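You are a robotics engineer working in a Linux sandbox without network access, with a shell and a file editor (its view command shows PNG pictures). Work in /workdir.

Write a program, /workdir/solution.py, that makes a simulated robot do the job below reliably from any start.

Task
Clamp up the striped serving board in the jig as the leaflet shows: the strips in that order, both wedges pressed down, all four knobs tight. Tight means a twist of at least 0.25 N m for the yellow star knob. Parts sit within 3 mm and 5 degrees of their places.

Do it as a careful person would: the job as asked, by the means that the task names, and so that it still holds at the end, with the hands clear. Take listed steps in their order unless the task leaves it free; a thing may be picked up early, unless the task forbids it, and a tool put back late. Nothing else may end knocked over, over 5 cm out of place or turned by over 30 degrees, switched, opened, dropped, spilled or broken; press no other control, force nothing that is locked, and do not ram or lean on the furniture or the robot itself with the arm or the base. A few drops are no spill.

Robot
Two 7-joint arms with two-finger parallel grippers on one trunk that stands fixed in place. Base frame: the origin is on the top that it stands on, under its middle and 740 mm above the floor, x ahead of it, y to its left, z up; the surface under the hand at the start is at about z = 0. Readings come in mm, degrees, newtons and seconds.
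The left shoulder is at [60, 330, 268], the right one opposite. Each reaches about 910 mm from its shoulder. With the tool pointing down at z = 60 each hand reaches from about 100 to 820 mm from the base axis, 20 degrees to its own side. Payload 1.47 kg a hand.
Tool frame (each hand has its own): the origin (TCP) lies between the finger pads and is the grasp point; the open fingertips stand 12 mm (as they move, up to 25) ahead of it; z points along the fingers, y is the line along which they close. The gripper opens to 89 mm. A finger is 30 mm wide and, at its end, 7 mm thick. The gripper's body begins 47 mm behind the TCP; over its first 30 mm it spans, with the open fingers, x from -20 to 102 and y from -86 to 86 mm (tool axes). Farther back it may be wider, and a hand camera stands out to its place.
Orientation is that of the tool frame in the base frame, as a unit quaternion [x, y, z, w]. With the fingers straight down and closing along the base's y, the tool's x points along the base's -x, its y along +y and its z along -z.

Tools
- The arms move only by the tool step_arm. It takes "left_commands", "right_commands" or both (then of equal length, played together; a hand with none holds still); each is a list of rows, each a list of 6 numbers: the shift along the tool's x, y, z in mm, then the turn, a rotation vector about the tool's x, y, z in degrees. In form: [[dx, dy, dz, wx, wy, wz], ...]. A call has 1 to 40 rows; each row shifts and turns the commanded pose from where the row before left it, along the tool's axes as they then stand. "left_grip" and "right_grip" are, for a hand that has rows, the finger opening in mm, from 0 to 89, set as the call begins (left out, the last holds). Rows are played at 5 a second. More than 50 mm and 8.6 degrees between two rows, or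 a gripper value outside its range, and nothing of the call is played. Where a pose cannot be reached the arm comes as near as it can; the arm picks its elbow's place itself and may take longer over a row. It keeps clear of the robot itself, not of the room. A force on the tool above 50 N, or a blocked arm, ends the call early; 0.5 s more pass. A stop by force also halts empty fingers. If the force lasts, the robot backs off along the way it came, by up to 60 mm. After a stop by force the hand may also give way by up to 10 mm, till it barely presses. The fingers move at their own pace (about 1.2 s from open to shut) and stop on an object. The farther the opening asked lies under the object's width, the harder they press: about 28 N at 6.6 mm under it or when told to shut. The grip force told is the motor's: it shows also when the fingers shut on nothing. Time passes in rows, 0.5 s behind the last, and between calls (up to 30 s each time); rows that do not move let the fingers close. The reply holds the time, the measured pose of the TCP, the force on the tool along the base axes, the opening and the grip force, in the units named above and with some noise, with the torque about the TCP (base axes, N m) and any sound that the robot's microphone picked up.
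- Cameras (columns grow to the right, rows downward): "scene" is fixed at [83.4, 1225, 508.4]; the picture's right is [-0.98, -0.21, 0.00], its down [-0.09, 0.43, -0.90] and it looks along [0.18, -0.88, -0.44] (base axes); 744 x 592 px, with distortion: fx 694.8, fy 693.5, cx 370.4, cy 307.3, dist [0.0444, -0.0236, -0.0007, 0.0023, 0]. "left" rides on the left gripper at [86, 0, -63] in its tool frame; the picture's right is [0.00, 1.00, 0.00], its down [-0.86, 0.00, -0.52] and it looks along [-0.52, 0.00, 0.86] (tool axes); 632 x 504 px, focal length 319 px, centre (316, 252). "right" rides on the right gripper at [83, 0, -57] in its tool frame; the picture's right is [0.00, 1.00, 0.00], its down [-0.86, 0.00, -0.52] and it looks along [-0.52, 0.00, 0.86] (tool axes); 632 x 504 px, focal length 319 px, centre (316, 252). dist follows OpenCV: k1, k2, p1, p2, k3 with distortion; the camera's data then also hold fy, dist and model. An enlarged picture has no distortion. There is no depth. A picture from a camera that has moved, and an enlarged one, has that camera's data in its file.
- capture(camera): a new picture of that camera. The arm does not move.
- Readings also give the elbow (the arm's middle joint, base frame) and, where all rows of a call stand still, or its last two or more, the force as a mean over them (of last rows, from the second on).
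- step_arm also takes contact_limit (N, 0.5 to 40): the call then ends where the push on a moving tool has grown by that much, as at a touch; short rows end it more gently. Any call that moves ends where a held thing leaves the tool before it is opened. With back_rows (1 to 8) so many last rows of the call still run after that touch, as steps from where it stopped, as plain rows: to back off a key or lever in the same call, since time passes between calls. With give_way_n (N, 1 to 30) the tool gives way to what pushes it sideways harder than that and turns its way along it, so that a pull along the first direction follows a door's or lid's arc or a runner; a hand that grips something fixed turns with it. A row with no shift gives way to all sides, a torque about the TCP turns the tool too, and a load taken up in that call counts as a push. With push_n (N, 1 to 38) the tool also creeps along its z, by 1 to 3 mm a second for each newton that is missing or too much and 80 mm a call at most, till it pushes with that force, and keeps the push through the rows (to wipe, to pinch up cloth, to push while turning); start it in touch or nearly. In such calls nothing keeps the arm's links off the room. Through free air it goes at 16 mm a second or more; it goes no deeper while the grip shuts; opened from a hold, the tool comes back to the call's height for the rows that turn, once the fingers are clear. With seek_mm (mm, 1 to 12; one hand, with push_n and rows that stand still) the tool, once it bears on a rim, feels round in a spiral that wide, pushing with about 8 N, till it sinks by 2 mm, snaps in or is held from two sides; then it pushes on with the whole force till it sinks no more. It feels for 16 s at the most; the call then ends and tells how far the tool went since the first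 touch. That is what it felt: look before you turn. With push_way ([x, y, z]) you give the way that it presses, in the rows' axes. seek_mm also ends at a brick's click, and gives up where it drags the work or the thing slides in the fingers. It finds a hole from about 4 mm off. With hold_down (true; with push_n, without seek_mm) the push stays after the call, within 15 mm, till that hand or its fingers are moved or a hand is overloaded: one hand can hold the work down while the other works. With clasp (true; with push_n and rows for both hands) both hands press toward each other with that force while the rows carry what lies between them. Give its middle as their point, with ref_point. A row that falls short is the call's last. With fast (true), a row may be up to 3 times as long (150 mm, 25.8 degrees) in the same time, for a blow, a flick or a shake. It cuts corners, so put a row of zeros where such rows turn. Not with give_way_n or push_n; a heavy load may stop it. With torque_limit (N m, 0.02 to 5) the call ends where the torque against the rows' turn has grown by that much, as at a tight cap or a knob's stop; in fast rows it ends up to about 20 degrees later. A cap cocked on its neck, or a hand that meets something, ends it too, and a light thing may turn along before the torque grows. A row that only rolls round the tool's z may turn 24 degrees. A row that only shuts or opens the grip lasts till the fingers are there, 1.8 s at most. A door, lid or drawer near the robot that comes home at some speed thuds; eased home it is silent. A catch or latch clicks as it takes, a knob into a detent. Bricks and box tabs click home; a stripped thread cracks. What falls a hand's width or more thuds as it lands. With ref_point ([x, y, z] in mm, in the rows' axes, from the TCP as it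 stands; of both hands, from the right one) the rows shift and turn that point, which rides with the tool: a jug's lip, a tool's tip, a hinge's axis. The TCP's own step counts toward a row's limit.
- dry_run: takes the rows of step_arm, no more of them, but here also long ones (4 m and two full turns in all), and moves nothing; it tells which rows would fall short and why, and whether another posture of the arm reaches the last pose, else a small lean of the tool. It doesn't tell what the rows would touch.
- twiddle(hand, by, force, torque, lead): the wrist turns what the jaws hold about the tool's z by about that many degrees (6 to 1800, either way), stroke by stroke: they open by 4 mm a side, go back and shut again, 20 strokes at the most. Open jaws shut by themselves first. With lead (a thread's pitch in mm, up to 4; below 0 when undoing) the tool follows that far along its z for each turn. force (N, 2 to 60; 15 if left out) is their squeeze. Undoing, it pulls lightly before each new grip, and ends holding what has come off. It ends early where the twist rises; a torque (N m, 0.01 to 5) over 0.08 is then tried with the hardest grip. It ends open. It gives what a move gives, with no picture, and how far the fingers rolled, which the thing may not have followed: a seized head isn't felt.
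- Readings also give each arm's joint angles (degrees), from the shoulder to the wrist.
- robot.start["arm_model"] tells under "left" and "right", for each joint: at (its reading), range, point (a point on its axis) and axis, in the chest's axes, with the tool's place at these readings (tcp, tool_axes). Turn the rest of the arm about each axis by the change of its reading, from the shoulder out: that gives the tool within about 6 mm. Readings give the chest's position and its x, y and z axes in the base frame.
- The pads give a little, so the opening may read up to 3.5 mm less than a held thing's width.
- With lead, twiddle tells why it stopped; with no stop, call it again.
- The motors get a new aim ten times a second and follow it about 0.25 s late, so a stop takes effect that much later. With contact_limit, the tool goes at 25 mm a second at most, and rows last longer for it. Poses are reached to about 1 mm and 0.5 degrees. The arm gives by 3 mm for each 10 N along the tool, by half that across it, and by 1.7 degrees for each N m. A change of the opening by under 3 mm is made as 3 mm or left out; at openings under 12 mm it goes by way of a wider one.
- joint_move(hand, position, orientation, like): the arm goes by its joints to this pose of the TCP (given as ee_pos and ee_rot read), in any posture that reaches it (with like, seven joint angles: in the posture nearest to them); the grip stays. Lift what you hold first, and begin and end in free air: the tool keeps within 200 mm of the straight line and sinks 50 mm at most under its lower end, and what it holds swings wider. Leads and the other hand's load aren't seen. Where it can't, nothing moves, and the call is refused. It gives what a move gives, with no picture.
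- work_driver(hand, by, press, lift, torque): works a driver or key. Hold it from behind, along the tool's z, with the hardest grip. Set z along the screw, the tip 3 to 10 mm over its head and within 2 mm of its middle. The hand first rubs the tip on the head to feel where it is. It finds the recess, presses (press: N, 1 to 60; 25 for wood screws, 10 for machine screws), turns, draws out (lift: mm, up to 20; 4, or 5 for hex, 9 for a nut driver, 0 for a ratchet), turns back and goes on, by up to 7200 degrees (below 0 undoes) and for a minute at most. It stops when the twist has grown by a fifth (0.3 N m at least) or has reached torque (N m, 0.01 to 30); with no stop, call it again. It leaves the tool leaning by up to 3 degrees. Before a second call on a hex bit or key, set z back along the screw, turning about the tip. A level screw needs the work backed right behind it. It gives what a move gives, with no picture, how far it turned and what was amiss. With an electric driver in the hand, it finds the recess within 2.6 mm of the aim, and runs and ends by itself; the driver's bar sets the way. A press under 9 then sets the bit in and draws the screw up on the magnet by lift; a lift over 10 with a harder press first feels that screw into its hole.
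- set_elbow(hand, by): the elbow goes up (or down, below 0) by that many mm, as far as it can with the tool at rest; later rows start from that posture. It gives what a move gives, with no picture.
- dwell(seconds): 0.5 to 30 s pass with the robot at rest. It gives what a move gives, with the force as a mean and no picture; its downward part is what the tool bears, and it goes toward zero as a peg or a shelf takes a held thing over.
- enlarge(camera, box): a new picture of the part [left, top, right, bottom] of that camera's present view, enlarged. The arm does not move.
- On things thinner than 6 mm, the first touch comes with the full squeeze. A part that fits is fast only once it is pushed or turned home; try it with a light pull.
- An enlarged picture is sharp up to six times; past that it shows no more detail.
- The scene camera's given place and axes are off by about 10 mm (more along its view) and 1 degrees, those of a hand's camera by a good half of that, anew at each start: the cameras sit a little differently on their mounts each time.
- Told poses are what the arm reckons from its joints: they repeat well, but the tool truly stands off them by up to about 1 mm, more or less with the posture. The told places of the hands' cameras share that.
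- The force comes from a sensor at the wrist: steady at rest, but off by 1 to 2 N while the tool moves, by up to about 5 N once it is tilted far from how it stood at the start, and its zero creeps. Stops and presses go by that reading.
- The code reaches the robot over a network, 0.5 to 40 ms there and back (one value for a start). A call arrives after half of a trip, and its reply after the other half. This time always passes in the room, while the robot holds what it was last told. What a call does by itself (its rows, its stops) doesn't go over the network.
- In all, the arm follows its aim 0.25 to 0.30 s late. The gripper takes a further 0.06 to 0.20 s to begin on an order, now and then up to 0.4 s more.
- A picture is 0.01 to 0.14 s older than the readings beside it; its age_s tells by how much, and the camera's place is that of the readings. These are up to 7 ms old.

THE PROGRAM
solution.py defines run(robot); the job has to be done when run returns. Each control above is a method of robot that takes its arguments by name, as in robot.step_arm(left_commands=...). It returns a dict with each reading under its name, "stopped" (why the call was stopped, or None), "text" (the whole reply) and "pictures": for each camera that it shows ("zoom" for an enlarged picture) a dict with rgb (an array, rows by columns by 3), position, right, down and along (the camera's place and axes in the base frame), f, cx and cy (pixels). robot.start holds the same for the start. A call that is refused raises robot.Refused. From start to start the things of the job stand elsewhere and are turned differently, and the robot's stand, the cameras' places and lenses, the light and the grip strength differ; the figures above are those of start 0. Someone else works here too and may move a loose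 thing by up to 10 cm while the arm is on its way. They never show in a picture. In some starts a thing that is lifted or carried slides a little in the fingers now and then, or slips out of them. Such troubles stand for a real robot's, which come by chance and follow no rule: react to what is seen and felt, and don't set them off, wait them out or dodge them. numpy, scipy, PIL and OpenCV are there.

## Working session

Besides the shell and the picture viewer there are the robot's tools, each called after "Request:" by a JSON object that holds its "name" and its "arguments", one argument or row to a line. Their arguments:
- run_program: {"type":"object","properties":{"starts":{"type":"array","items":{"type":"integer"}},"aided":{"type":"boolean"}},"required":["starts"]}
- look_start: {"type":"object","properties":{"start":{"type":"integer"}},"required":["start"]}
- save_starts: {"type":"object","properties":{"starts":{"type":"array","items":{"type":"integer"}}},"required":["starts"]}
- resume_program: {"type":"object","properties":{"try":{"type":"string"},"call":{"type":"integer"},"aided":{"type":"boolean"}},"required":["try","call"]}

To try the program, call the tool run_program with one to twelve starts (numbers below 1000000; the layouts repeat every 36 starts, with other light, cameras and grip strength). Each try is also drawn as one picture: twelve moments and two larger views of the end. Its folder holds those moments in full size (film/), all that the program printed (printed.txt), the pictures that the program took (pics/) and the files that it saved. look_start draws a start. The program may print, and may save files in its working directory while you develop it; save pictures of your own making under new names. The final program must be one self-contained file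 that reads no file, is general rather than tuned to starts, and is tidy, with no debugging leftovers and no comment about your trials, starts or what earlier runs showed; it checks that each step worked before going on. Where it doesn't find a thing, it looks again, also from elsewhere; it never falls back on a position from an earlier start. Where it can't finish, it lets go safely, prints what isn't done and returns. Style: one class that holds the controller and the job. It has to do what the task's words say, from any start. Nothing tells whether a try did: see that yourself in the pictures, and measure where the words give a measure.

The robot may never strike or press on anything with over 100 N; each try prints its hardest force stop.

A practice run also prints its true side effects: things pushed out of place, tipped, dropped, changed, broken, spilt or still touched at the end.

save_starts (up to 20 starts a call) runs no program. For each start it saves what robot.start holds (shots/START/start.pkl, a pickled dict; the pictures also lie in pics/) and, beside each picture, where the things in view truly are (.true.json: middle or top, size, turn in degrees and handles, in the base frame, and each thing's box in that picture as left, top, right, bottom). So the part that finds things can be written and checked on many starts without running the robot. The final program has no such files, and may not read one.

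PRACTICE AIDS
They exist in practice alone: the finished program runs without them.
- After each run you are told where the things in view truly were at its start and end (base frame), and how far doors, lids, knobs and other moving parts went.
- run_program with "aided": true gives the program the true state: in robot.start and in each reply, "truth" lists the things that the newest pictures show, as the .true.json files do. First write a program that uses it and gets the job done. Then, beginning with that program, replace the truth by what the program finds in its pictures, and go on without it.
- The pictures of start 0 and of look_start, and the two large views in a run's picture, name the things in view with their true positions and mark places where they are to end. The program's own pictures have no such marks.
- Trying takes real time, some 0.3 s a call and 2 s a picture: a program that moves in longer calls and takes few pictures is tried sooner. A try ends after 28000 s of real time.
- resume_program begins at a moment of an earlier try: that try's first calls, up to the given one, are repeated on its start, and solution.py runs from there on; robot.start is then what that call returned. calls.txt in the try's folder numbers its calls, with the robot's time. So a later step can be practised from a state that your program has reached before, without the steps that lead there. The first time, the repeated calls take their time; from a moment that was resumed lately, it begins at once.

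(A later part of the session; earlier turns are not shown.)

View /tmp/a.jpg

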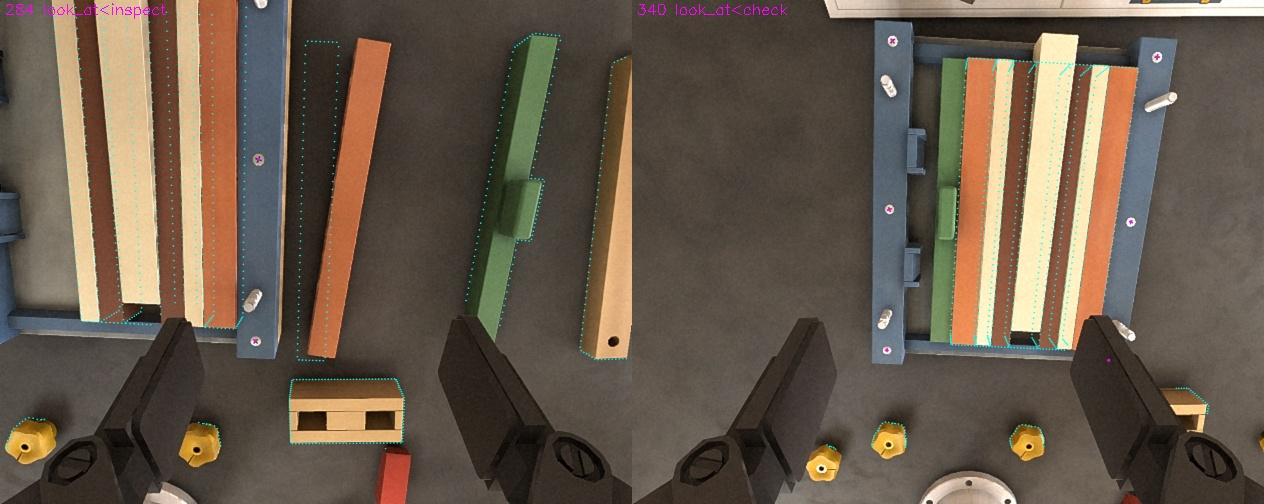

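```bash
cd /workdir; ls; wc -l src/*.py; cat dev/build.sh
```

```text
dev
pics
runs
shots
solution.py
src
start0
  123 src/a_geometry.py
  110 src/b_robot.py
  130 src/c_things.py
  210 src/d_views.py
  184 src/e_parts.py
   82 src/f_plans.py
  934 src/g_job.py
 1773 total
#!/bin/bash
# build.sh final | build.sh [STOP [RESUME]]
cd /workdir
cat src/[a-z]_*.py > solution.py
if [ "$1" != final ]; then printf '\nINJECT = '${INJECT:-0}'\nSTOP = %s\nRESUME = "/workdir/%s"\n' "${1:-None}" "$2" >> solution.py; cat dev/hook.py >> solution.py; fi
python3 -c "import ast;ast.parse(open('solution.py').read())"
```

```bash
cd /workdir; cat src/a_geometry.py src/b_robot.py
```

```text
"""Clamp up a striped serving board in its jig with two arms and their hand cameras.

Lengths are in mm, angles in degrees; a pose is a 4 x 4 matrix.
"""
from itertools import product
from types import SimpleNamespace as Record

import cv2
import numpy as np
from scipy.optimize import least_squares
from scipy.spatial import ConvexHull
from scipy.spatial.transform import Rotation

HANDS = ("left", "right")
inv = np.linalg.inv
norm = np.linalg.norm


# ---------------------------------------------------------------- poses and boxes

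def pose(rot, pos):
    rot = np.asarray(rot, float)
    out = np.zeros(rot.shape[:-2] + (4, 4))
    out[..., :3, :3], out[..., :3, 3], out[..., 3, 3] = rot, pos, 1
    return out


def shift(x=0.0, y=0.0, z=0.0):
    return pose(np.eye(3), (x, y, z))


def turn(x=0.0, y=0.0, z=0.0):
    return pose(Rotation.from_rotvec((x, y, z), degrees=True).as_matrix(), 0)


def twist(six):
    """The pose for a shift and a rotation vector."""
    return shift(*six[:3]) @ turn(*six[3:])


def untwist(frame):
    return np.r_[frame[:3, 3], Rotation.from_matrix(frame[:3, :3]).as_rotvec(degrees=True)]


def moved(frame, points):
    return np.asarray(points, float) @ frame[:3, :3].T + frame[:3, 3]


def raised(frames, height):
    return shift(z=height) @ frames


def withdrawn(tools, distance):
    """Tool poses moved along their pads, as nearly upward as that can be."""
    across = tools[..., :3, 1]
    way = (0, 0, 1) - across * across[..., 2:]
    out = tools.copy()
    out[..., :3, 3] += distance * way / np.maximum(norm(way, axis=-1, keepdims=True), 1e-6)
    return out


def apart(frame, other):
    """The distance and the angle between two poses."""
    change = untwist(inv(frame) @ other)
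    return norm(change[:3]), norm(change[3:])


def downward(yaw=0.0, tilt=0.0):
    """Fingers down, the camera's side toward yaw; a tilt swings the fingers to that side."""
    return turn(z=yaw) @ turn(x=180) @ turn(y=tilt)


def block(x, y, z):
    """A box from its three ranges: the pose of its middle and its half sizes."""
    ranges = np.array([x, y, z], float)
    return shift(*ranges.mean(1)), np.ptp(ranges, axis=1) / 2


def post(x, y, radius, z):
    """An upright cylinder as four boxes that make an octagon."""
    middle, half = block((-radius, radius), (-0.42 * radius, 0.42 * radius), z)
    return [(shift(x, y) @ turn(z=a) @ middle, half) for a in (0, 45, 90, 135)]


def carried(frame, boxes):
    return [(frame @ middle, half) for middle, half in boxes]


def grown(boxes, margin):
    return [(middle, half + margin) for middle, half in boxes]


def cube(half):
    return block(*[(-half, half)] * 3)


def corners(box):
    return moved(box[0], np.array(list(product((-1, 1), repeat=3))) * box[1])


def clearance(frames, body, obstacles):
    """For each frame, how far the body's boxes stay from the obstacles (separating axes)."""
    frames = np.reshape(frames, (-1, 4, 4))
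    least = np.full(len(frames), 50.0)
    if not (len(frames) and obstacles):
        return least
    here, a = frames[:, None] @ np.array([b[0] for b in body]), np.array([b[1] for b in body])
    there, b = inv(np.array([o[0] for o in obstacles])), np.array([o[1] for o in obstacles])
    offset = (here[..., 3] @ there[:, :3].reshape(-1, 4).T).reshape(len(frames), len(a), -1, 3)
    near = np.maximum(abs(offset) - b, 0) ** 2 @ np.ones(3) < (norm(a, axis=1)[:, None] + 50) ** 2
    n, i, k = np.nonzero(near)
    rot, offset = there[k, :3, :3] @ here[n, i, :3, :3], offset[n, i, k]
    own, other = rot.transpose(0, 2, 1), np.broadcast_to(np.eye(3), rot.shape)
    crossed = np.cross(own[:, :, None], other[:, None]).reshape(-1, 9, 3)
    axes = np.concatenate([own, other, crossed], 1)
    gap = (abs(axes @ offset[..., None]) - abs(axes @ rot) @ a[i, :, None]
           - abs(axes) @ b[k, :, None])[..., 0]
    length = norm(axes, axis=2)
    gap = np.where(length > 0.05, gap / np.maximum(length, 0.05), -np.inf)
    np.minimum.at(least, n, gap.max(1, initial=-np.inf))
    return least


# ---------------------------------------------------------------- the robot

SELF_MARGIN = 20  # the room that the robot keeps between a hand and its other parts


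def other_hand(hand):
    return HANDS[hand == HANDS[0]]


def fingertip(opening):
    """How far the fingertips stand ahead of the TCP; the fingers swing on 55 mm links."""
    return np.sqrt(55 ** 2 - (opening / 2 - 9) ** 2) - 30


def hand_boxes(opening):
    """Finger plates, their ribs and hinges, then knuckles, body, camera and wrist."""
    tip, pad, knuckle = fingertip(opening), opening / 2, 54 + 0.36 * opening
    fingers = [block((-wide, wide), (side * pad, side * (pad + thick)), (tip - far, tip - near))
               for wide, thick, near, far in ((15, 7.2, 0, 40), (10, 13.3, 8, 40), (15, 22, 40, 60))
               for side in (-1, 1)]
    return fingers + [block((-15, 15), (-knuckle, knuckle), (-72, -35)),
                      block((-35, 35), (-53, 53), (-150, -47)),
                      block((-60, 75), (-20, 20), (-135, -80)),
                      block((66, 108), (-20, 20), (-95, -50)),
                      block((-42, 42), (-42, 42), (-290, -150))]


def stand_boxes(shoulders, margin):
    """The mast between the arms, and their columns with a margin."""
    boxes = post(0, 0, 47, (0, 50)) + [block((-120, 50), (-26, 26), (50, 118))]
    boxes += carried(shift(z=100) @ turn(y=-18), [block((-22, 22), (-22, 22), (0, 900))])
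    for x, y, z in shoulders:
        boxes += post(x, y, 64, (0, 12)) + post(x + 4, y, 45 + margin, (12, z + 50))
        boxes += post(x + 18, y, 44 + margin, (20, 100))
    return boxes


def forward(arm, joints):
    """Tool poses, joint points and joint axes for many postures."""
    angles = np.radians(np.atleast_2d(joints) - arm.at)[..., None, None]
    skew = np.cross(np.eye(3), arm.axis[:, None])
    rot = np.eye(3) + np.sin(angles) * skew + (1 - np.cos(angles)) * (skew @ skew)
    links = pose(rot, arm.point - (rot @ arm.point[..., None])[..., 0])
    for k in range(1, 7):
        links[:, k] = links[:, k - 1] @ links[:, k]
    rot = links[..., :3, :3]
    return (links[:, 6] @ arm.tool, (rot @ arm.point[..., None])[..., 0] + links[..., :3, 3],
            (rot @ arm.axis[..., None])[..., 0])


def tool_error(arm, joints, zeros):
    """How the tool stands off its told pose when the joints' zeros are off by these angles."""
    told, true = forward(arm, [joints, joints + zeros])[0]
    return inv(told) @ true


def link_spots(arm, joints):
    """Poses along the upper arm, the forearm and the wrist, for many postures."""
    points = forward(arm, joints)[1]
    spots = [points[:, a] + share * (points[:, b] - points[:, a])
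             for a, b, shares in ((1, 2, (0.35, 0.7, 1)), (3, 4, (0, 0.25, 0.5, 0.75, 1)),
                                  (5, 6, (1,))) for share in shares]
    return pose(np.tile(np.eye(3), (len(points), len(spots), 1, 1)), np.stack(spots, 1))


def arm_boxes(arm, joints, margin):
    """An arm's links and its shoulder, which bulges to one side, with a margin."""
    x, y, z = arm.point[0]
    bulge = -65 * np.sign(y) * forward(arm, joints)[2][0, 1]
    return ([(spot, cube(48 + margin)[1]) for spot in link_spots(arm, joints)[0]]
            + [box for dx, dy, _ in (0 * bulge, bulge)
               for box in post(x + dx, y + dy, 55 + margin, (z - 60 - margin, z + 160))])


def natural_posture(arm, goals):
    """A first guess with the elbow up, the arm facing the wrist and the hand turned as asked."""
    wrist = goals[:, :3, 3] - 247 * goals[:, :3, 2] - arm.point[0]
    joints = np.tile([0.0, -10, 0, 120, 0, 60, 0], (len(goals), 1))
    joints[:, 0] = np.degrees(np.arctan2(wrist[:, 1], wrist[:, 0])) * arm.axis[0, 2]
    tool, _, axes = forward(arm, joints)
    rest = tool[:, :3, :3].transpose(0, 2, 1) @ goals[:, :3, :3]
    roll = np.arctan2(rest[:, 1, 0] - rest[:, 0, 1], rest[:, 0, 0] + rest[:, 1, 1])
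    joints[:, 6] = np.degrees(roll) * np.sign((axes[:, 6] * tool[:, :3, 2]).sum(1))
    return joints


def inverse(arm, goals, seeds=None):
    """Postures for many tool poses, and what each costs (infinite if out of reach)."""
    goals = np.reshape(goals, (-1, 4, 4))
    joints = natural_posture(arm, goals) if seeds is None else np.zeros((len(goals), 7)) + seeds
    low, high = arm.range[:, 0] + 4, arm.range[:, 1] - 4
    for step in range(45):
        joints = np.clip(joints, low, high)
        tool, points, axes = forward(arm, joints)
        swing = Rotation.from_matrix(goals[:, :3, :3] @ tool[:, :3, :3].transpose(0, 2, 1))
        miss = np.c_[goals[:, :3, 3] - tool[:, :3, 3], 200 * swing.as_rotvec()]
        jac = np.concatenate([np.cross(axes, tool[:, None, :3, 3] - points), 200 * axes], 2)
        jac *= np.where((joints == low) | (joints == high), 0.1, 1)[..., None]
        cramped = np.maximum(joints - high + 25, 0) + np.minimum(joints - low - 25, 0)
        wish = -np.radians(0.4 * cramped + joints * [0, 0, 0.25, 0, 0.05, 0, 0]) * (step < 36)
        rest = miss - np.einsum("njk,nj->nk", jac, wish)
        pull = np.linalg.solve(jac.transpose(0, 2, 1) @ jac + 40 * np.eye(6), rest[..., None])
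        change = np.degrees(wish + (jac @ pull)[..., 0])
        joints = joints + change / np.maximum(abs(change).max(1, keepdims=True) / 20, 1)
    stretch = norm(points[:, 4] - points[:, 0], axis=1)
    cost = (((cramped / 25) ** 2).sum(1) + (joints[:, 2] / 90) ** 2 + (joints[:, 4] / 150) ** 2
            + np.maximum(1 - abs(joints[:, 5]) / 20, 0) + np.maximum(stretch - 600, 0) / 30
            + np.maximum(abs(joints[:, 6]) - 165, 0) / 3)
    good = (norm(miss, axis=1) < 1) & (stretch < 642) & (points[:, 3, 2] > 200)
    return np.clip(joints, low, high), np.where(good, cost, np.inf)
```

```bash
cd /workdir; cat src/c_things.py src/d_views.py
```

```text
# ---------------------------------------------------------------- the jig and the parts

# The jig's frame lies on the table under its middle, with y toward the fixed fence.
FLOOR, FENCE, BOARD, STUD_TOP, PITCH = 28.0, 93.0, 53.0, 79.0, 1.25
SCREWS = np.array([(x, y, 50.5) for x in (-135, 0, 135) for y in (-108, 108)])
STUDS = [(x, y) for x in (-96, 96) for y in (-108, 108)]
GUIDES = (-50, 50)
JIG = ([block((-150, 150), (-123, 123), (0, FLOOR))]
       + [block((-150, 150), (s * FENCE, s * 123), (FLOOR, 50.5)) for s in (-1, 1)]
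       + [block((s * 128, s * 140), (-FENCE, FENCE), (FLOOR, 38)) for s in (-1, 1)]
       + [block((x - 18, x + 18), (-FENCE, -79), (FLOOR, 58)) for x in GUIDES]
       + [block((x - 4, x + 4), (y - 4, y + 4), (50, STUD_TOP)) for x, y in STUDS])
# The hands keep off what lies past the table's ends, as seen from the jig, and past its far edge.
BEYOND = ([block((150, 1200), (s * 720, s * 1200), (0, 320)) for s in (-1, 1)]
          + [block((820, 1200), (-1200, 1200), (0, 900))])


def ring(radii, angles, z):
    angles = np.radians(angles)
    return np.c_[radii * np.cos(angles), radii * np.sin(angles), np.full(len(angles), z)]


def knob_solids():
    """The hub and five lobes, one of them along y."""
    spread = np.arange(-36, 37, 12)
    radii = 18.2 + 1.6 * np.cos(np.radians(5 * spread))
    solids = [np.vstack([ring(10.5, np.arange(0, 360, 30), z) for z in (-11, -3)])]
    for lobe in range(90, 450, 72):
        levels = [ring(radii * share, lobe + spread, z)
                  for share, z in ((1, -3), (1, 9), (0.9, 11))]
        solids.append(np.vstack(levels + [(0, 0, -3), (0, 0, 11)]))
    return solids


def stack_planes(solids):
    """The planes of several convex solids, repeated to one length."""
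    longest = max(map(len, solids))
    return np.array([np.resize(planes, (longest, 4)) for planes in solids])


def edge_samples(solids):
    """Points along the solids' edges with the edge's way and the normals of its two faces."""
    hulls, rows = [ConvexHull(solid) for solid in solids], []
    for hull in hulls:
        for face, (corner, neighbours) in enumerate(zip(hull.simplices, hull.neighbors)):
            for k, other in enumerate(neighbours):
                first, second = hull.equations[[face, other], :3]
                if other < face or first @ second > 0.999:
                    continue
                start, end = hull.points[np.delete(corner, k)]
                length = norm(end - start)
                count = max(1, round(length / (6 if length > 100 else 3)))
                rows += [(start + (end - start) * (i + 0.5) / count, (end - start) / length,
                          first, second) for i in range(count)]
    planes = stack_planes([np.unique(hull.equations.round(4), axis=0) for hull in hulls])
    rows = np.array(rows)
    outside = rows[:, 0] + 0.3 * (rows[:, 2] + rows[:, 3])
    buried = (np.einsum("skj,nj->nsk", planes[..., :3], outside) + planes[..., 3] < 0).all(2).any(1)
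    return rows[~buried], planes


def grasps(sections, boxes):
    """Tool poses round each section (its frame closes along y), with widths and costs."""
    rows = []
    for section, width, cost in sections:
        ways = list(product(range(0, 360, 15), (6, 2, -2, -6), (0, 180)))
        frames = np.array([section @ turn(y=angle) @ downward(camera)
                           @ shift(z=depth - fingertip(width)) for angle, depth, camera in ways])
        free = clearance(frames, hand_boxes(width + 8), boxes) > 1
        rows += [(frame, width, cost + (6 - way[1]) / 8)
                 for frame, way, good in zip(frames, ways, free) if good]
    return Record(**{name: np.array([row[k] for row in rows])
                     for k, name in enumerate(("frame", "width", "cost"))})


def part_kind(name, colour, count, boxes, rests, twins, sections, solids=None):
    """Rests are the ways it can lie, the usual one first; twins the turns that leave it the same."""
    solids = solids or [corners(box) for box in boxes]
    points = np.vstack(solids)
    edges, planes = edge_samples(solids)
    return Record(name=name, colour=colour, count=count, boxes=boxes, points=points, edges=edges,
                  planes=planes, twins=twins, grasps=grasps(sections, boxes),
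                  size=np.ptp(points, axis=0), long=np.ptp(points[:, 0]) > 200,
                  rests=[shift(z=-moved(rest, points)[:, 2].min()) @ rest for rest in rests])


def bar_kind(name, colour, count, length, width, height):
    box = shift(), np.array([length, width, height]) / 2
    sections = [(shift(x) @ turn(x=roll), across, abs(x) / 90)
                for x in (0, -45, 45, -80, 80) for roll, across in ((0, width), (90, height))]
    return part_kind(name, colour, count, [box], [shift(), turn(x=90)],
                     [shift(), turn(z=180), turn(x=180), turn(y=180)], sections)


CHERRY = bar_kind("cherry strip", "cherry", 2, 250, 24, 25)
NARROW = bar_kind("narrow maple strip", "maple", 2, 250, 14, 25)
WALNUT = bar_kind("walnut strip", "walnut", 2, 250, 18, 25)
WIDE = bar_kind("wide maple strip", "maple", 1, 250, 28, 25)
OAK = bar_kind("oak bar", "oak", 2, 248, 28, 18)
PRESSURE_BAR = part_kind(
    "pressure bar", "green", 1,
    [block((-125, 125), (-10, 10), (-12, 12)), block((-22.5, 22.5), (-7, 7), (12, 32))],
    [shift(), turn(x=90)], [shift(), turn(z=180)],
    [(shift(z=23), 14, 0)] + [(shift(x) @ turn(x=roll), across, 1) for x in (-60, 60)
                              for roll, across in ((0, 20), (90, 24))])
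WEDGE = part_kind(
    "wedge", "red", 2,
    [block((-12, 12), (-11.5, 11.5), (0, 30)), block((-12, 12), (-7.3, 11.5), (-30, 0))],
    [turn(x=82), turn(x=-90), turn(x=180), turn(y=90), turn(y=-90), shift()], [shift()],
    [(shift(0, 3, z) @ turn(z=90), 24, cost) for z, cost in ((14, 0), (20, 0.3), (0, 0.3))]
    + [(shift(0, 3, 0) @ turn(x=90), 60, 1)],
    [np.array([(x, y, z) for x in (-12, 12)
               for y, z in ((11.5, 30), (11.5, -30), (-3.1, -30), (-11.5, 30))])])
KNOB = part_kind(
    "knob", "yellow", 4, post(0, 0, 18, (-3, 11)) + post(0, 0, 10.5, (-11, -3)),
    [turn(x=a) for a in (0, 90, 180, 50, -50)], [turn(z=a) for a in range(0, 360, 72)],
    [(turn(z=a + skew) @ shift(aside), 35.5 + skew / 18, skew / 5 + abs(aside) / 2)
     for a in range(0, 360, 72) for skew in (0, 18) for aside in (0, -7, 7)], knob_solids())
STAND = part_kind("wedge stand", "oak", 1, [block((-50, 50), (-22, 22), (-15, 15))],
                  [shift()], [shift(), turn(z=180)], [])
PARTS = (CHERRY, NARROW, WALNUT, WIDE, OAK, PRESSURE_BAR, WEDGE, KNOB)
KINDS = PARTS + (STAND,)
STRIPS = (CHERRY, NARROW, WALNUT, WIDE, WALNUT, NARROW, CHERRY)


def lies_as(kind, frame, rest):
    """Whether a part lies on the table in this rest."""
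    return any((abs((frame @ twin - rest)[2]) < (0.1, 0.1, 0.1, 4)).all() for twin in kind.twins)


# ---------------------------------------------------------------- pictures

# Shades of each material: log red/green, log blue/green and log brightness, against the table's.
PALETTE = {
    "cherry": [(0.45, -0.34, 0.5), (0.46, -0.37, -0.3), (0.30, -0.14, 0.7)],
    "walnut": [(0.35, -0.19, 0.0), (0.34, -0.20, -0.7), (0.24, -0.09, 0.2)],
    "maple": [(0.02, -0.13, 1.05), (0.06, -0.16, 0.5), (0.07, -0.18, 0.0), (-0.07, -0.08, 1.15)],
    "oak": [(0.16, -0.27, 0.8), (0.19, -0.34, -0.1), (0.11, -0.14, 0.9)],
    "green": [(-0.31, -0.27, 0.6), (-0.27, -0.31, -0.2), (-0.24, -0.12, 0.7)],
    "red": [(0.76, -0.14, 0.1), (0.79, -0.17, -0.7), (0.58, -0.07, 0.3)],
    "yellow": [(0.18, -0.90, 0.7), (0.2, -0.85, 0.0), (0.08, -0.58, 0.9)],
    "ground": [(0, 0, -0.8), (0, 0, -0.2), (0, 0, 0.3), (-0.05, 0.01, 0.8), (-0.06, 0.05, 1.2),
               (0.04, -0.06, -0.2), (-0.23, 0.24, 0.4), (-0.2, 0.22, -0.4)]}
FAMILIES = (("cherry", "walnut"), ("maple", "oak"), ("green",), ("red",), ("yellow",))


def make_view(picture, tool, mount, opening):
    """A hand camera's picture with its place, and how like each material its pixels look."""
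    rgb = np.asarray(picture["rgb"], np.uint8)
    logs = np.log(cv2.GaussianBlur(rgb.astype(np.float32), (0, 0), 0.8) + 8)
    shade = np.dstack([logs[..., ::2] - logs[..., 1:2], logs[..., 1]])
    upper = shade[:2 * len(shade) // 3:4, ::4].reshape(-1, 3)
    grey = upper[(abs(upper - (0.06, -0.08, 4.35)) < (0.2, 0.2, 0.9)).all(1)]
    if len(grey):
        grey = grey[grey[:, 2] <= np.percentile(grey[:, 2], 70)]
    table = np.median(grey, axis=0) if len(grey) else np.float32((0.06, -0.08, 4.35))
    shade -= table
    red, blue, level = (np.ascontiguousarray(plane) for plane in shade.transpose(2, 0, 1))
    squares = {colour: np.min([(red - r) ** 2 + (blue - b) ** 2 + ((level - l) / 7) ** 2
                             for r, b, l in shades], 0) for colour, shades in PALETTE.items()}
    odds = {colour: 1 / (square + 0.002) ** 3 for colour, square in squares.items()}
    odds["maple"] += odds["ground"] * 9 * (logs[..., 1] > np.log(250))
    total = sum(odds.values()) / 255
    like = {family: sum(odds[colour] for colour in family) for family in FAMILIES}
    like = {key: (value / total).astype(np.uint8) for key, value in {**like, **odds}.items()}
    return Record(rgb=rgb, like=like, blue=blue - red, table=np.exp(table[2]) - 8, tool=tool,
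                  opening=opening, camera=tool @ mount, focal=picture["f"],
                  centre=np.array([picture["cx"], picture["cy"]]) - 0.5)


def project(view, points):
    local = moved(inv(view.camera), points)
    return local[..., :2] / np.maximum(local[..., 2:], 1) * view.focal + view.centre


def onto(view, pixels, z):
    """Where the pixels' rays meet the level z."""
    flat = (np.asarray(pixels, float) - view.centre) / view.focal
    rays = flat @ view.camera[:3, :2].T + view.camera[:3, 2]
    eye = view.camera[:3, 3]
    return eye + rays * (z - eye[2]) / np.minimum(rays[..., 2:], -0.01)


def sample(image, pixels):
    """The image at a table of pixel positions."""
    return cv2.remap(image, np.float32(pixels), None, cv2.INTER_LINEAR).astype(np.float32)


def within(view, pixels, margin=2):
    return ((pixels > margin) & (pixels < np.array(view.blue.shape[::-1]) - 1 - margin)).all(-1)


def grid(xs, ys, z):
    return np.stack(np.broadcast_arrays(xs[None, :], ys[:, None], z), -1)


def box_planes(boxes):
    normals = np.array([np.vstack([frame[:3, :3].T, -frame[:3, :3].T]) for frame, _ in boxes])
    middles = np.array([frame[:3, 3] for frame, _ in boxes])
    halves = np.array([np.tile(half, 2) for _, half in boxes])
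    return np.dstack([normals, -np.einsum("bkj,bj->bk", normals, middles) - halves])


def hidden(eye, points, planes):
    """Which points have one of the convex solids between them and the eye."""
    start = planes[..., :3] @ eye + planes[..., 3]
    end = np.einsum("skj,nj->nsk", planes[..., :3], points) + planes[..., 3]
    share = start / np.where(abs(start - end) < 1e-9, 1e-9, start - end)
    enter = np.where(end < start, share, 0).max(2)
    leave = np.where(end >= start, share, 1).min(2)
    return (np.maximum(enter, 0) < np.minimum(leave, 1)).any(1)


def own_hand(view):
    """The fingers and knuckles, a little enlarged, that stand in a hand camera's view."""
    return grown(carried(view.tool, hand_boxes(view.opening)[:7]), 2)


def paint_over(image, view, boxes, value):
    """Fills the image with a value wherever the view shows one of the boxes."""
    for box in grown(boxes, 2):
        if (moved(inv(view.camera), corners(box))[:, 2] > 10).all():
            cv2.fillConvexPoly(image, cv2.convexHull(np.int32(project(view, corners(box)).round())),
                               value)


def best_match(chart, xs, ys, reach, shape, yaws=(0, 180)):
    """How well and where a shape best matches a chart; it gives its inside and its surround."""
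    cell = xs[1] - xs[0]
    steps = np.arange(-reach, reach + 1, cell)
    matches = []
    for yaw in np.arange(*yaws, 100 * cell / reach):
        x, y, _ = moved(turn(z=-yaw), grid(steps, steps, 0.0)).transpose(2, 0, 1)
        inside, surround = shape(x, abs(y))
        weights = np.float32(inside / inside.sum() - surround / surround.sum())
        _, score, _, (column, row) = cv2.minMaxLoc(cv2.matchTemplate(chart, weights, cv2.TM_CCORR))
        matches.append((score, shift(xs[column] + reach, ys[row] + reach) @ turn(z=yaw)))
    return max(matches, key=lambda match: match[0])


# ---------------------------------------------------------------- seeing the jig

def outline_jig(views, middle, reach, cell):
    """The jig's frame, to about a cell, from where its blue fences and rails lie."""
    def fences(x, y):
        inside = (abs(x) < 150) & (y < 123) & ((y > FENCE) | (abs(abs(x) - 133.5) < 6.5))
        return inside, ~inside

    xs, ys = (np.arange(m - r, m + r, cell) for m, r in zip(middle, reach))
    votes = seen = 0
    for view in views:
        pixels = project(view, grid(xs, ys, 46.0))
        votes = votes + sample(np.float32(view.blue > 0.3), pixels)
        seen = seen + within(view, pixels)
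    score, frame = best_match(np.float32(votes / np.maximum(seen, 1)), xs, ys, 200, fences)
    return frame if score > 0.35 else None


def guides_side(views, jig):
    """Positive if the wedge guides show on the side where the frame has them."""
    spots = np.array([[(x + dx, side * -y, 56) for x in GUIDES for dx in (-15.5, 15.5)
                       for y in (82, 85, 88)] for side in (1, -1)])
    blue = sum(sample(np.clip(view.blue, 0, 0.4), project(view, moved(jig, spots)))
               for view in views)
    return blue[0].mean() - blue[1].mean()


def find_screws(view, jig, slack, covers=()):
    """The numbers and pixels of those of the fences' screw heads that the view shows."""
    steps = np.arange(-slack - 9, slack + 9.1, 0.5)
    radius = norm(grid(steps, steps, 0.0), axis=2)
    core = radius[2 * slack:-2 * slack, 2 * slack:-2 * slack]
    head = (core > 4).astype(np.float32)
    planes = box_planes(own_hand(view) + list(covers))
    numbers, pixels = [], []
    for number, screw in enumerate(SCREWS):
        rim = moved(jig, screw + ring(7.0, np.arange(0, 360, 60), 0.5))
        if (not within(view, project(view, rim)).all()
                or hidden(view.camera[:3, 3], rim, planes).any()):
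            continue
        patch = sample(view.blue, project(view, moved(jig, screw + grid(steps, steps, 0.0))))
        match = cv2.matchTemplate(patch, head, cv2.TM_CCOEFF_NORMED)
        _, score, _, (column, row) = cv2.minMaxLoc(match)
        if score > 0.6 and 0 < min(column, row) and max(column, row) < len(match) - 1:
            offsets = grid(steps[18:-18], steps[18:-18], 0.0)
            near = norm(offsets - offsets[row, column], axis=2) < 3
            offset = np.average(offsets[near], 0, np.maximum(match[near] - 0.8 * score, 0))
            numbers.append(number)
            pixels.append(project(view, moved(jig, screw + offset)))
    return numbers, np.reshape(pixels, (-1, 2))


def fit_screws(views, jig, slack, covers=(), arm=None):
    """The jig's frame and how many screws agree with it.

    If an arm is given, its camera's mount and its joints' zeros are put right as well.
    """
    found = [find_screws(view, jig, slack, covers) for view in views]

    def misses(change):
        frame = jig @ shift(*change[:2]) @ turn(z=change[2])
        out = []
        for view, (numbers, pixels) in zip(views, found):
            if arm:
                view.tool = view.told @ tool_error(arm, view.joints, change[9:])
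                view.camera = view.tool @ arm.mount @ twist(change[3:9])
            out.append((project(view, moved(frame, SCREWS[numbers])) - pixels).ravel())
        return np.concatenate(out + [change / doubts])

    doubts = np.repeat((30, 10, 20, 2, 0.4), (2, 1, 3, 3, 7))[:None if arm else 3]
    change = least_squares(misses, 0 * doubts, loss="soft_l1", f_scale=0.4).x
    change = least_squares(misses, change, loss="cauchy", f_scale=0.6).x
    agreed = (norm(misses(change)[:-len(change)].reshape(-1, 2), axis=1) < 1.5).sum()
    if arm:
        arm.mount, arm.zeros = arm.mount @ twist(change[3:9]), change[9:]
    return jig @ shift(*change[:2]) @ turn(z=change[2]), agreed


def find_leaflet(views, jig):
    """The middle of the foot of the white leaflet that stands behind the jig, if it shows."""
    def foot(x, y):
        return (x > 0) & (x < 20) & (y < 210), (abs(x) < 20) & (y < 240) & ((x < 0) | (y > 220))

    xs, ys = np.arange(260, 960, 4.0), np.arange(-480, 480, 4.0) + jig[1, 3]
    points, white, seen = grid(xs, ys, 0.0), 0.3, 1
    for view in views:
        screen = np.ones(view.blue.shape, np.uint8)
        paint_over(screen, view, own_hand(view) + carried(jig, JIG), 0)
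        shown = sample(screen, project(view, points))
        bright = sample(view.rgb, project(view, points)).min(2) > 1.5 * view.table
        white, seen = white + shown * bright, seen + shown
    score, frame = best_match(np.float32(white / seen), xs, ys, 248, foot, (-25, 25))
    return frame if score > 0.25 else None


def leaflet_boxes(foot, width=440):
    """The room that a leaflet takes up as it leans back from its foot."""
    return carried(foot @ shift(-6) @ turn(y=24), [block((0, 200), (-width / 2, width / 2), (0, 305))])
```

```bash
cd /workdir; cat src/e_parts.py src/f_plans.py
```

```text
# ---------------------------------------------------------------- seeing the parts

# How far a part may be off its guessed pose: shifts and turns in the base's axes.
LYING, ASLANT = (15, 15, 0.3, 0.2, 0.2, 10), (15, 15, 14, 8, 8, 10)


def family(kind):
    return next(group for group in FAMILIES if kind.colour in group)


def silhouette(kind, frame, view, planes):
    """The outline's points that the view shows, their outward normals, and their share of all."""
    eye = moved(inv(frame), view.camera[:3, 3])
    points, way, first, second = kind.edges.transpose(1, 0, 2)
    sight = eye - points
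    rim = (first * sight).sum(1) * (second * sight).sum(1) < 0
    points, normals = points[rim], np.cross(way[rim], sight[rim])
    normals *= np.sign((normals * (first + second)[rim]).sum(1))[:, None]
    normals /= norm(normals, axis=1)[:, None] + 1e-9
    if len(kind.planes) > 1:
        beside = points + 0.5 * normals
        outer = ~hidden(eye, 2 * beside - eye, kind.planes)
        points, normals = points[outer], normals[outer]
    points, normals = moved(frame, points), normals @ frame[:3, :3].T
    shown = within(view, project(view, points), 5)
    sight = view.camera[:3, 3] - points
    beside = points + normals + 2 * sight / norm(sight, axis=1)[:, None]
    shown[shown] = ~hidden(view.camera[:3, 3], beside[shown], planes)
    return points[shown], normals[shown], shown.sum() / max(len(shown), 1)


def find_edges(kind, view, points, normals, reach):
    """For each outline point: how far out the picture has the edge, how clear, and mm a pixel."""
    pixel = moved(inv(view.camera), points)[:, 2:] / view.focal
    steps = np.linspace(-1, 1, 33)
    offsets = steps * np.maximum(reach, 3 * pixel)
    stride = np.maximum(pixel, reach / 16)

    def profile(image, strides):
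        along = (offsets + strides * stride)[..., None] * normals[:, None]
        return sample(image, project(view, points[:, None] + along))

    like = view.like[family(kind)]
    drop = (np.maximum(profile(like, -1), profile(like, -2.5))
            - np.minimum(profile(like, 2.5), profile(like, 4))) / 255
    inner, outer = profile(view.rgb, -0.7), profile(view.rgb, 0.7)
    change = norm(inner - outer, axis=2) / ((inner + outer).mean(2) + 120)
    strength = np.clip(drop, 0.02, 0.6) * change * np.exp(-steps ** 2 / 2)
    best = strength.argmax(1)
    weight = np.maximum(strength - 0.7 * strength.max(1, keepdims=True), 0) + 1e-12
    weight *= abs(np.arange(len(steps)) - best[:, None]) <= 4
    clear = np.clip(4 * drop[np.arange(len(best)), best] - 0.4, 0, 1)
    return np.average(offsets, 1, weight), clear, pixel[:, 0]


def fit_part(kind, frame, views, covers, reach, play=LYING):
    """Draws a part's outline onto the edges in the views; play is how far it may be off.

    Its score is high if edges pin it down every way, its agreement if none speak against it.
    """
    planes = [box_planes(own_hand(view) + covers) for view in views]
    total, stiffness, glare = np.zeros(6), 1 / np.array(play, float) ** 2, 0.3
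    for span in [s for s in (14, 9, 6, 4, 2.5) if s <= reach] + [1.5, 1.5]:
        rows = []
        for view, screen in zip(views, planes):
            points, normals, _ = silhouette(kind, frame, view, screen)
            if len(points) > 3:
                lever = np.radians(np.cross(points - frame[:3, 3], normals))
                rows.append((np.c_[normals, lever], *find_edges(kind, view, points, normals, span)))
        if not rows:
            return Record(kind=kind, frame=frame, score=0.0, agreement=0.0)
        slopes, offset, clear, pixel = (np.concatenate(column) for column in zip(*rows))
        left = offset - glare * pixel
        for width in (1, 0.4, 0.2):
            weight = clear / (1 + (left / np.maximum(width * span, 0.7 * pixel)) ** 2) / pixel ** 2
            step = np.linalg.solve(slopes.T * weight @ slopes + np.diag(stiffness),
                                   slopes.T * weight @ (offset - glare * pixel) - stiffness * total)
            glare = np.clip(np.median((offset - slopes @ step) / pixel), -0.3, 0.9)
            left = offset - glare * pixel - slopes @ step
        total += step
        frame = pose((turn(*step[3:]) @ frame)[:3, :3], frame[:3, 3] + step[:3])
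    agree = clear * np.exp(-(left / (pixel + (0.25 if len(views) == 1 else 0.7))) ** 2 / 2)
    flat = slopes[:, :2]
    shown, agreed = flat.T @ flat + np.eye(2), flat.T * agree @ flat
    score, agreement = (np.sqrt(abs(np.linalg.eigvals(inv(shown) @ found)).min() * agree.mean())
                        for found in (agreed, agreed + np.eye(2)))
    return Record(kind=kind, frame=frame, score=score, agreement=agreement)


def face_pixels(kind, frame, view, covers):
    """Pixels a little inside a part's outline."""
    points, normals, _ = silhouette(kind, frame, view, box_planes(own_hand(view) + covers))
    return project(view, points - 5 * normals)


def resemblance(kind, frame, views, covers):
    """How well a part's inside matches its kind, 0 to 1: its shade, and holes in oak bars only."""
    shades, holes = [], []
    for view in views:
        pixels = face_pixels(kind, frame, view, covers)[None]
        if pixels.size:
            shades.append(sample(view.like[kind.colour], pixels).mean() / 255)
        if kind in (OAK, WIDE) and abs(frame[2, 2]) > 0.8:
            top = np.sign(frame[2, 2]) * kind.size[2] / 2
            for end in (-1, 1):
                spots = moved(frame, [(end * x, 0, top) for x in (108, 96, 119)])
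                pixels = project(view, spots)
                if within(view, pixels).all() and not hidden(
                        view.camera[:3, 3], spots, box_planes(own_hand(view) + covers)).any():
                    hole, *wood = sample(view.rgb, pixels[None])[0].mean(1)
                    holes.append((hole < 0.75 * min(wood)) == (kind is OAK))
    return float(np.mean(holes or shades or [0]))


def blobs(view, group, covers):
    """Outlines of the patches of a colour family that no cover accounts for."""
    mask = np.uint8(view.like[group] > 127)
    paint_over(mask, view, covers, 0)
    mask = cv2.morphologyEx(mask, cv2.MORPH_OPEN, np.ones((5, 5), np.uint8))
    return [line[:, 0] for line in cv2.findContours(mask, cv2.RETR_EXTERNAL, cv2.CHAIN_APPROX_NONE)[0]]


def distinct(kind, frames):
    kept = []
    for frame in frames:
        if all(abs(frame - other @ twin).max() > 0.1 for other in kept for twin in kind.twins):
            kept.append(frame)
    return kept


def guesses(kind, view, outline):
    """Frames in which a part of this kind, lying on the table, could make the outline."""
    frames = []
    for rest in kind.rests:
        size = np.ptp(moved(rest, kind.points), axis=0)
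        middle, sides, yaw = cv2.minAreaRect(np.float32(onto(view, outline, size[2] / 2)[:, :2]))
        if not 0.55 * size[:2].max() < max(sides) < 2.3 * size[:2].max() or min(sides) < 8:
            continue
        for quarter in range(4):
            spare = (np.roll(sides, quarter) - size[:2]) / 2
            turned = shift(*middle) @ turn(z=yaw + 90 * quarter)
            if not kind.long:
                frames.append(turned @ rest)
            elif (sides[0] > sides[1]) == (quarter % 2 == 0):
                ways = [(-s, s) if abs(s) > limit else (0,) for s, limit in zip(spare, (10, 14))]
                frames += [turned @ shift(x, y) @ rest for x, y in product(*ways)]
    return distinct(kind, frames)


def heap_guesses(kind, view, spot, reach, covers):
    """Frames near a spot, the likeliest first, for a part that may lie aslant or on other things."""
    like = view.like[family(kind)].copy()
    paint_over(like, view, covers, 100)
    found = []
    for rest, level in product(kind.rests, (0, 25, 52)):
        length, width, height = np.ptp(moved(rest, kind.points), axis=0) / 2
        width = min(width, 14) if kind.long else width
        span = int(np.hypot(length, width)) + 20

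        def footprint(x, y):
            beyond = np.maximum(abs(x) - length, y - width)
            return beyond < 0, (beyond > 5) & (beyond < 17)

        xs, ys = (np.arange(m - reach - span, m + reach + span, 3.0) for m in spot[:2])
        chart = sample(like, project(view, grid(xs, ys, level + height))) / 255
        score, frame = best_match(chart, xs, ys, span, footprint)
        turns = (product((0, 180), (0, -10, 10) if level else (0,)) if kind.long
                 else product(range(0, 360, 45), (0,)))
        found += [(score, raised(frame, level) @ turn(z=yaw) @ turn(y=pitch) @ rest)
                  for yaw, pitch in turns if score > 0.4]
    return distinct(kind, [frame for _, frame in sorted(found, key=lambda pair: -pair[0])])


def best_fit(choices, views, covers, play=LYING):
    """The best of several (kind, frame) guesses after fitting; usual rests are a little favoured."""
    fits = [fit_part(kind, frame, views, covers, 14, play) for kind, frame in choices]
    for fit in fits:
        fit.rank = fit.score
        if fit.score > 0.3:
            fit.rank += (0.25 * resemblance(fit.kind, fit.frame, views, covers)
                         + 0.1 * lies_as(fit.kind, fit.frame, fit.kind.rests[0]))
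    return max(fits, key=lambda fit: fit.rank, default=Record(score=0.0))


# ---------------------------------------------------------------- choosing poses and ways

STILL = [0.0] * 6
UP, OUTWARD = [np.array([0.0, 0.0, 1.0])], list(ring(0.92, range(0, 360, 45), 0.4))


def rows_along(frames, step, angle):
    """Rows for step_arm that lead straight from each frame to the next."""
    rows = []
    for start, end in zip(frames, frames[1:]):
        change = untwist(inv(start) @ end)
        count = int(max(norm(change[:3]) / step, norm(change[3:]) / angle)) + 1
        share = change / count
        rows += [np.r_[share[:3] @ turn(*share[3:] * k)[:3, :3], share[3:]].tolist()
                 for k in range(count)]
    return rows


def cheapest(plans):
    return min(plans, key=lambda plan: plan.cost)


def reach_costs(arm, tools, obstacles):
    """What each tool pose costs the arm, with its forearm clear of the obstacles."""
    joints, costs = inverse(arm, tools)
    good = np.isfinite(costs)
    if good.any():
        spots = link_spots(arm, joints[good])[:, 4:]
        room = clearance(spots, [cube(42)], obstacles).reshape(len(spots), -1).min(1)
        costs[good] += np.where(room > 0, np.maximum(1 - room / 30, 0), np.inf)
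    return costs


def grasp_costs(arm, kind, frame, obstacles, costs, spare):
    """Adds to the costs of a kind's grasps those of coming down to it, or leaving it, at frame."""
    tools = frame @ kind.grasps.frame
    tilt = np.degrees(np.arccos(np.clip(-tools[:, 2, 2], -1, 1)))
    costs = np.where(tilt < 56, costs + (tilt / 35) ** 2, np.inf)
    for width in np.unique(kind.grasps.width):
        some = np.flatnonzero(np.isfinite(costs) & (kind.grasps.width == width))
        shut = clearance(tools[some], hand_boxes(width), obstacles)
        low, near, high = (clearance(withdrawn(tools[some], height), hand_boxes(width + spare),
                                     obstacles) for height in (0, 8, 55))
        free = (np.minimum(shut, low) > 1.5) & (high > 4)
        costs[some] += np.where(free, np.maximum(1 - near / 10, 0), np.inf)
    for height in (0, 70):
        some = np.flatnonzero(np.isfinite(costs))
        if len(some):
            costs[some] += reach_costs(arm, withdrawn(tools[some], height), obstacles) / 2
    return costs


def sweep(first, last):
    """The postures on the joints' straight way, a few degrees apart."""
    return np.linspace(first, last, int(abs(last - first).max() / 3) + 2)


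def exits(arm, frame, joints, body, obstacles, way):
    """Poses that the hand gets to freely on a straight way from a frame, with their postures."""
    lengths = np.arange(0, max(440 - frame[2, 3], 1) if way[2] == 1 else 250, 15)
    frames = np.array([shift(*length * way) @ frame for length in lengths])
    postures, costs = inverse(arm, frames, joints)
    postures[0], costs[0] = joints, 0
    room = clearance(frames, body, obstacles)
    free = np.logical_and.accumulate((room > min(room[0] - 1, 2)) & np.isfinite(costs))
    steps = {k for k in (0, 2, 4, 7, 11, 16, 22, free.sum() - 1) if way[2] < 1 <= k or way[2] == 1}
    return [Record(frame=frames[k], joints=postures[k], length=lengths[k], room=room[k])
            for k in sorted(steps) if k < free.sum()]


def outlooks(mount, middle, distances):
    """Tool poses whose camera has this point a little above its picture's centre, with costs."""
    frames, costs = [], []
    for yaw, tilt, (rank, distance) in product(range(0, 360, 30), (20, 5, 35, 50, -10),
                                               enumerate(distances)):
        frame = downward(yaw, tilt)
        frame[:3, 3] = middle - moved(frame @ mount, (0, -0.12 * distance, distance))
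        frames.append(frame)
        costs.append(abs(tilt - 20) / 25 + rank)
    return np.array(frames), np.array(costs)
```

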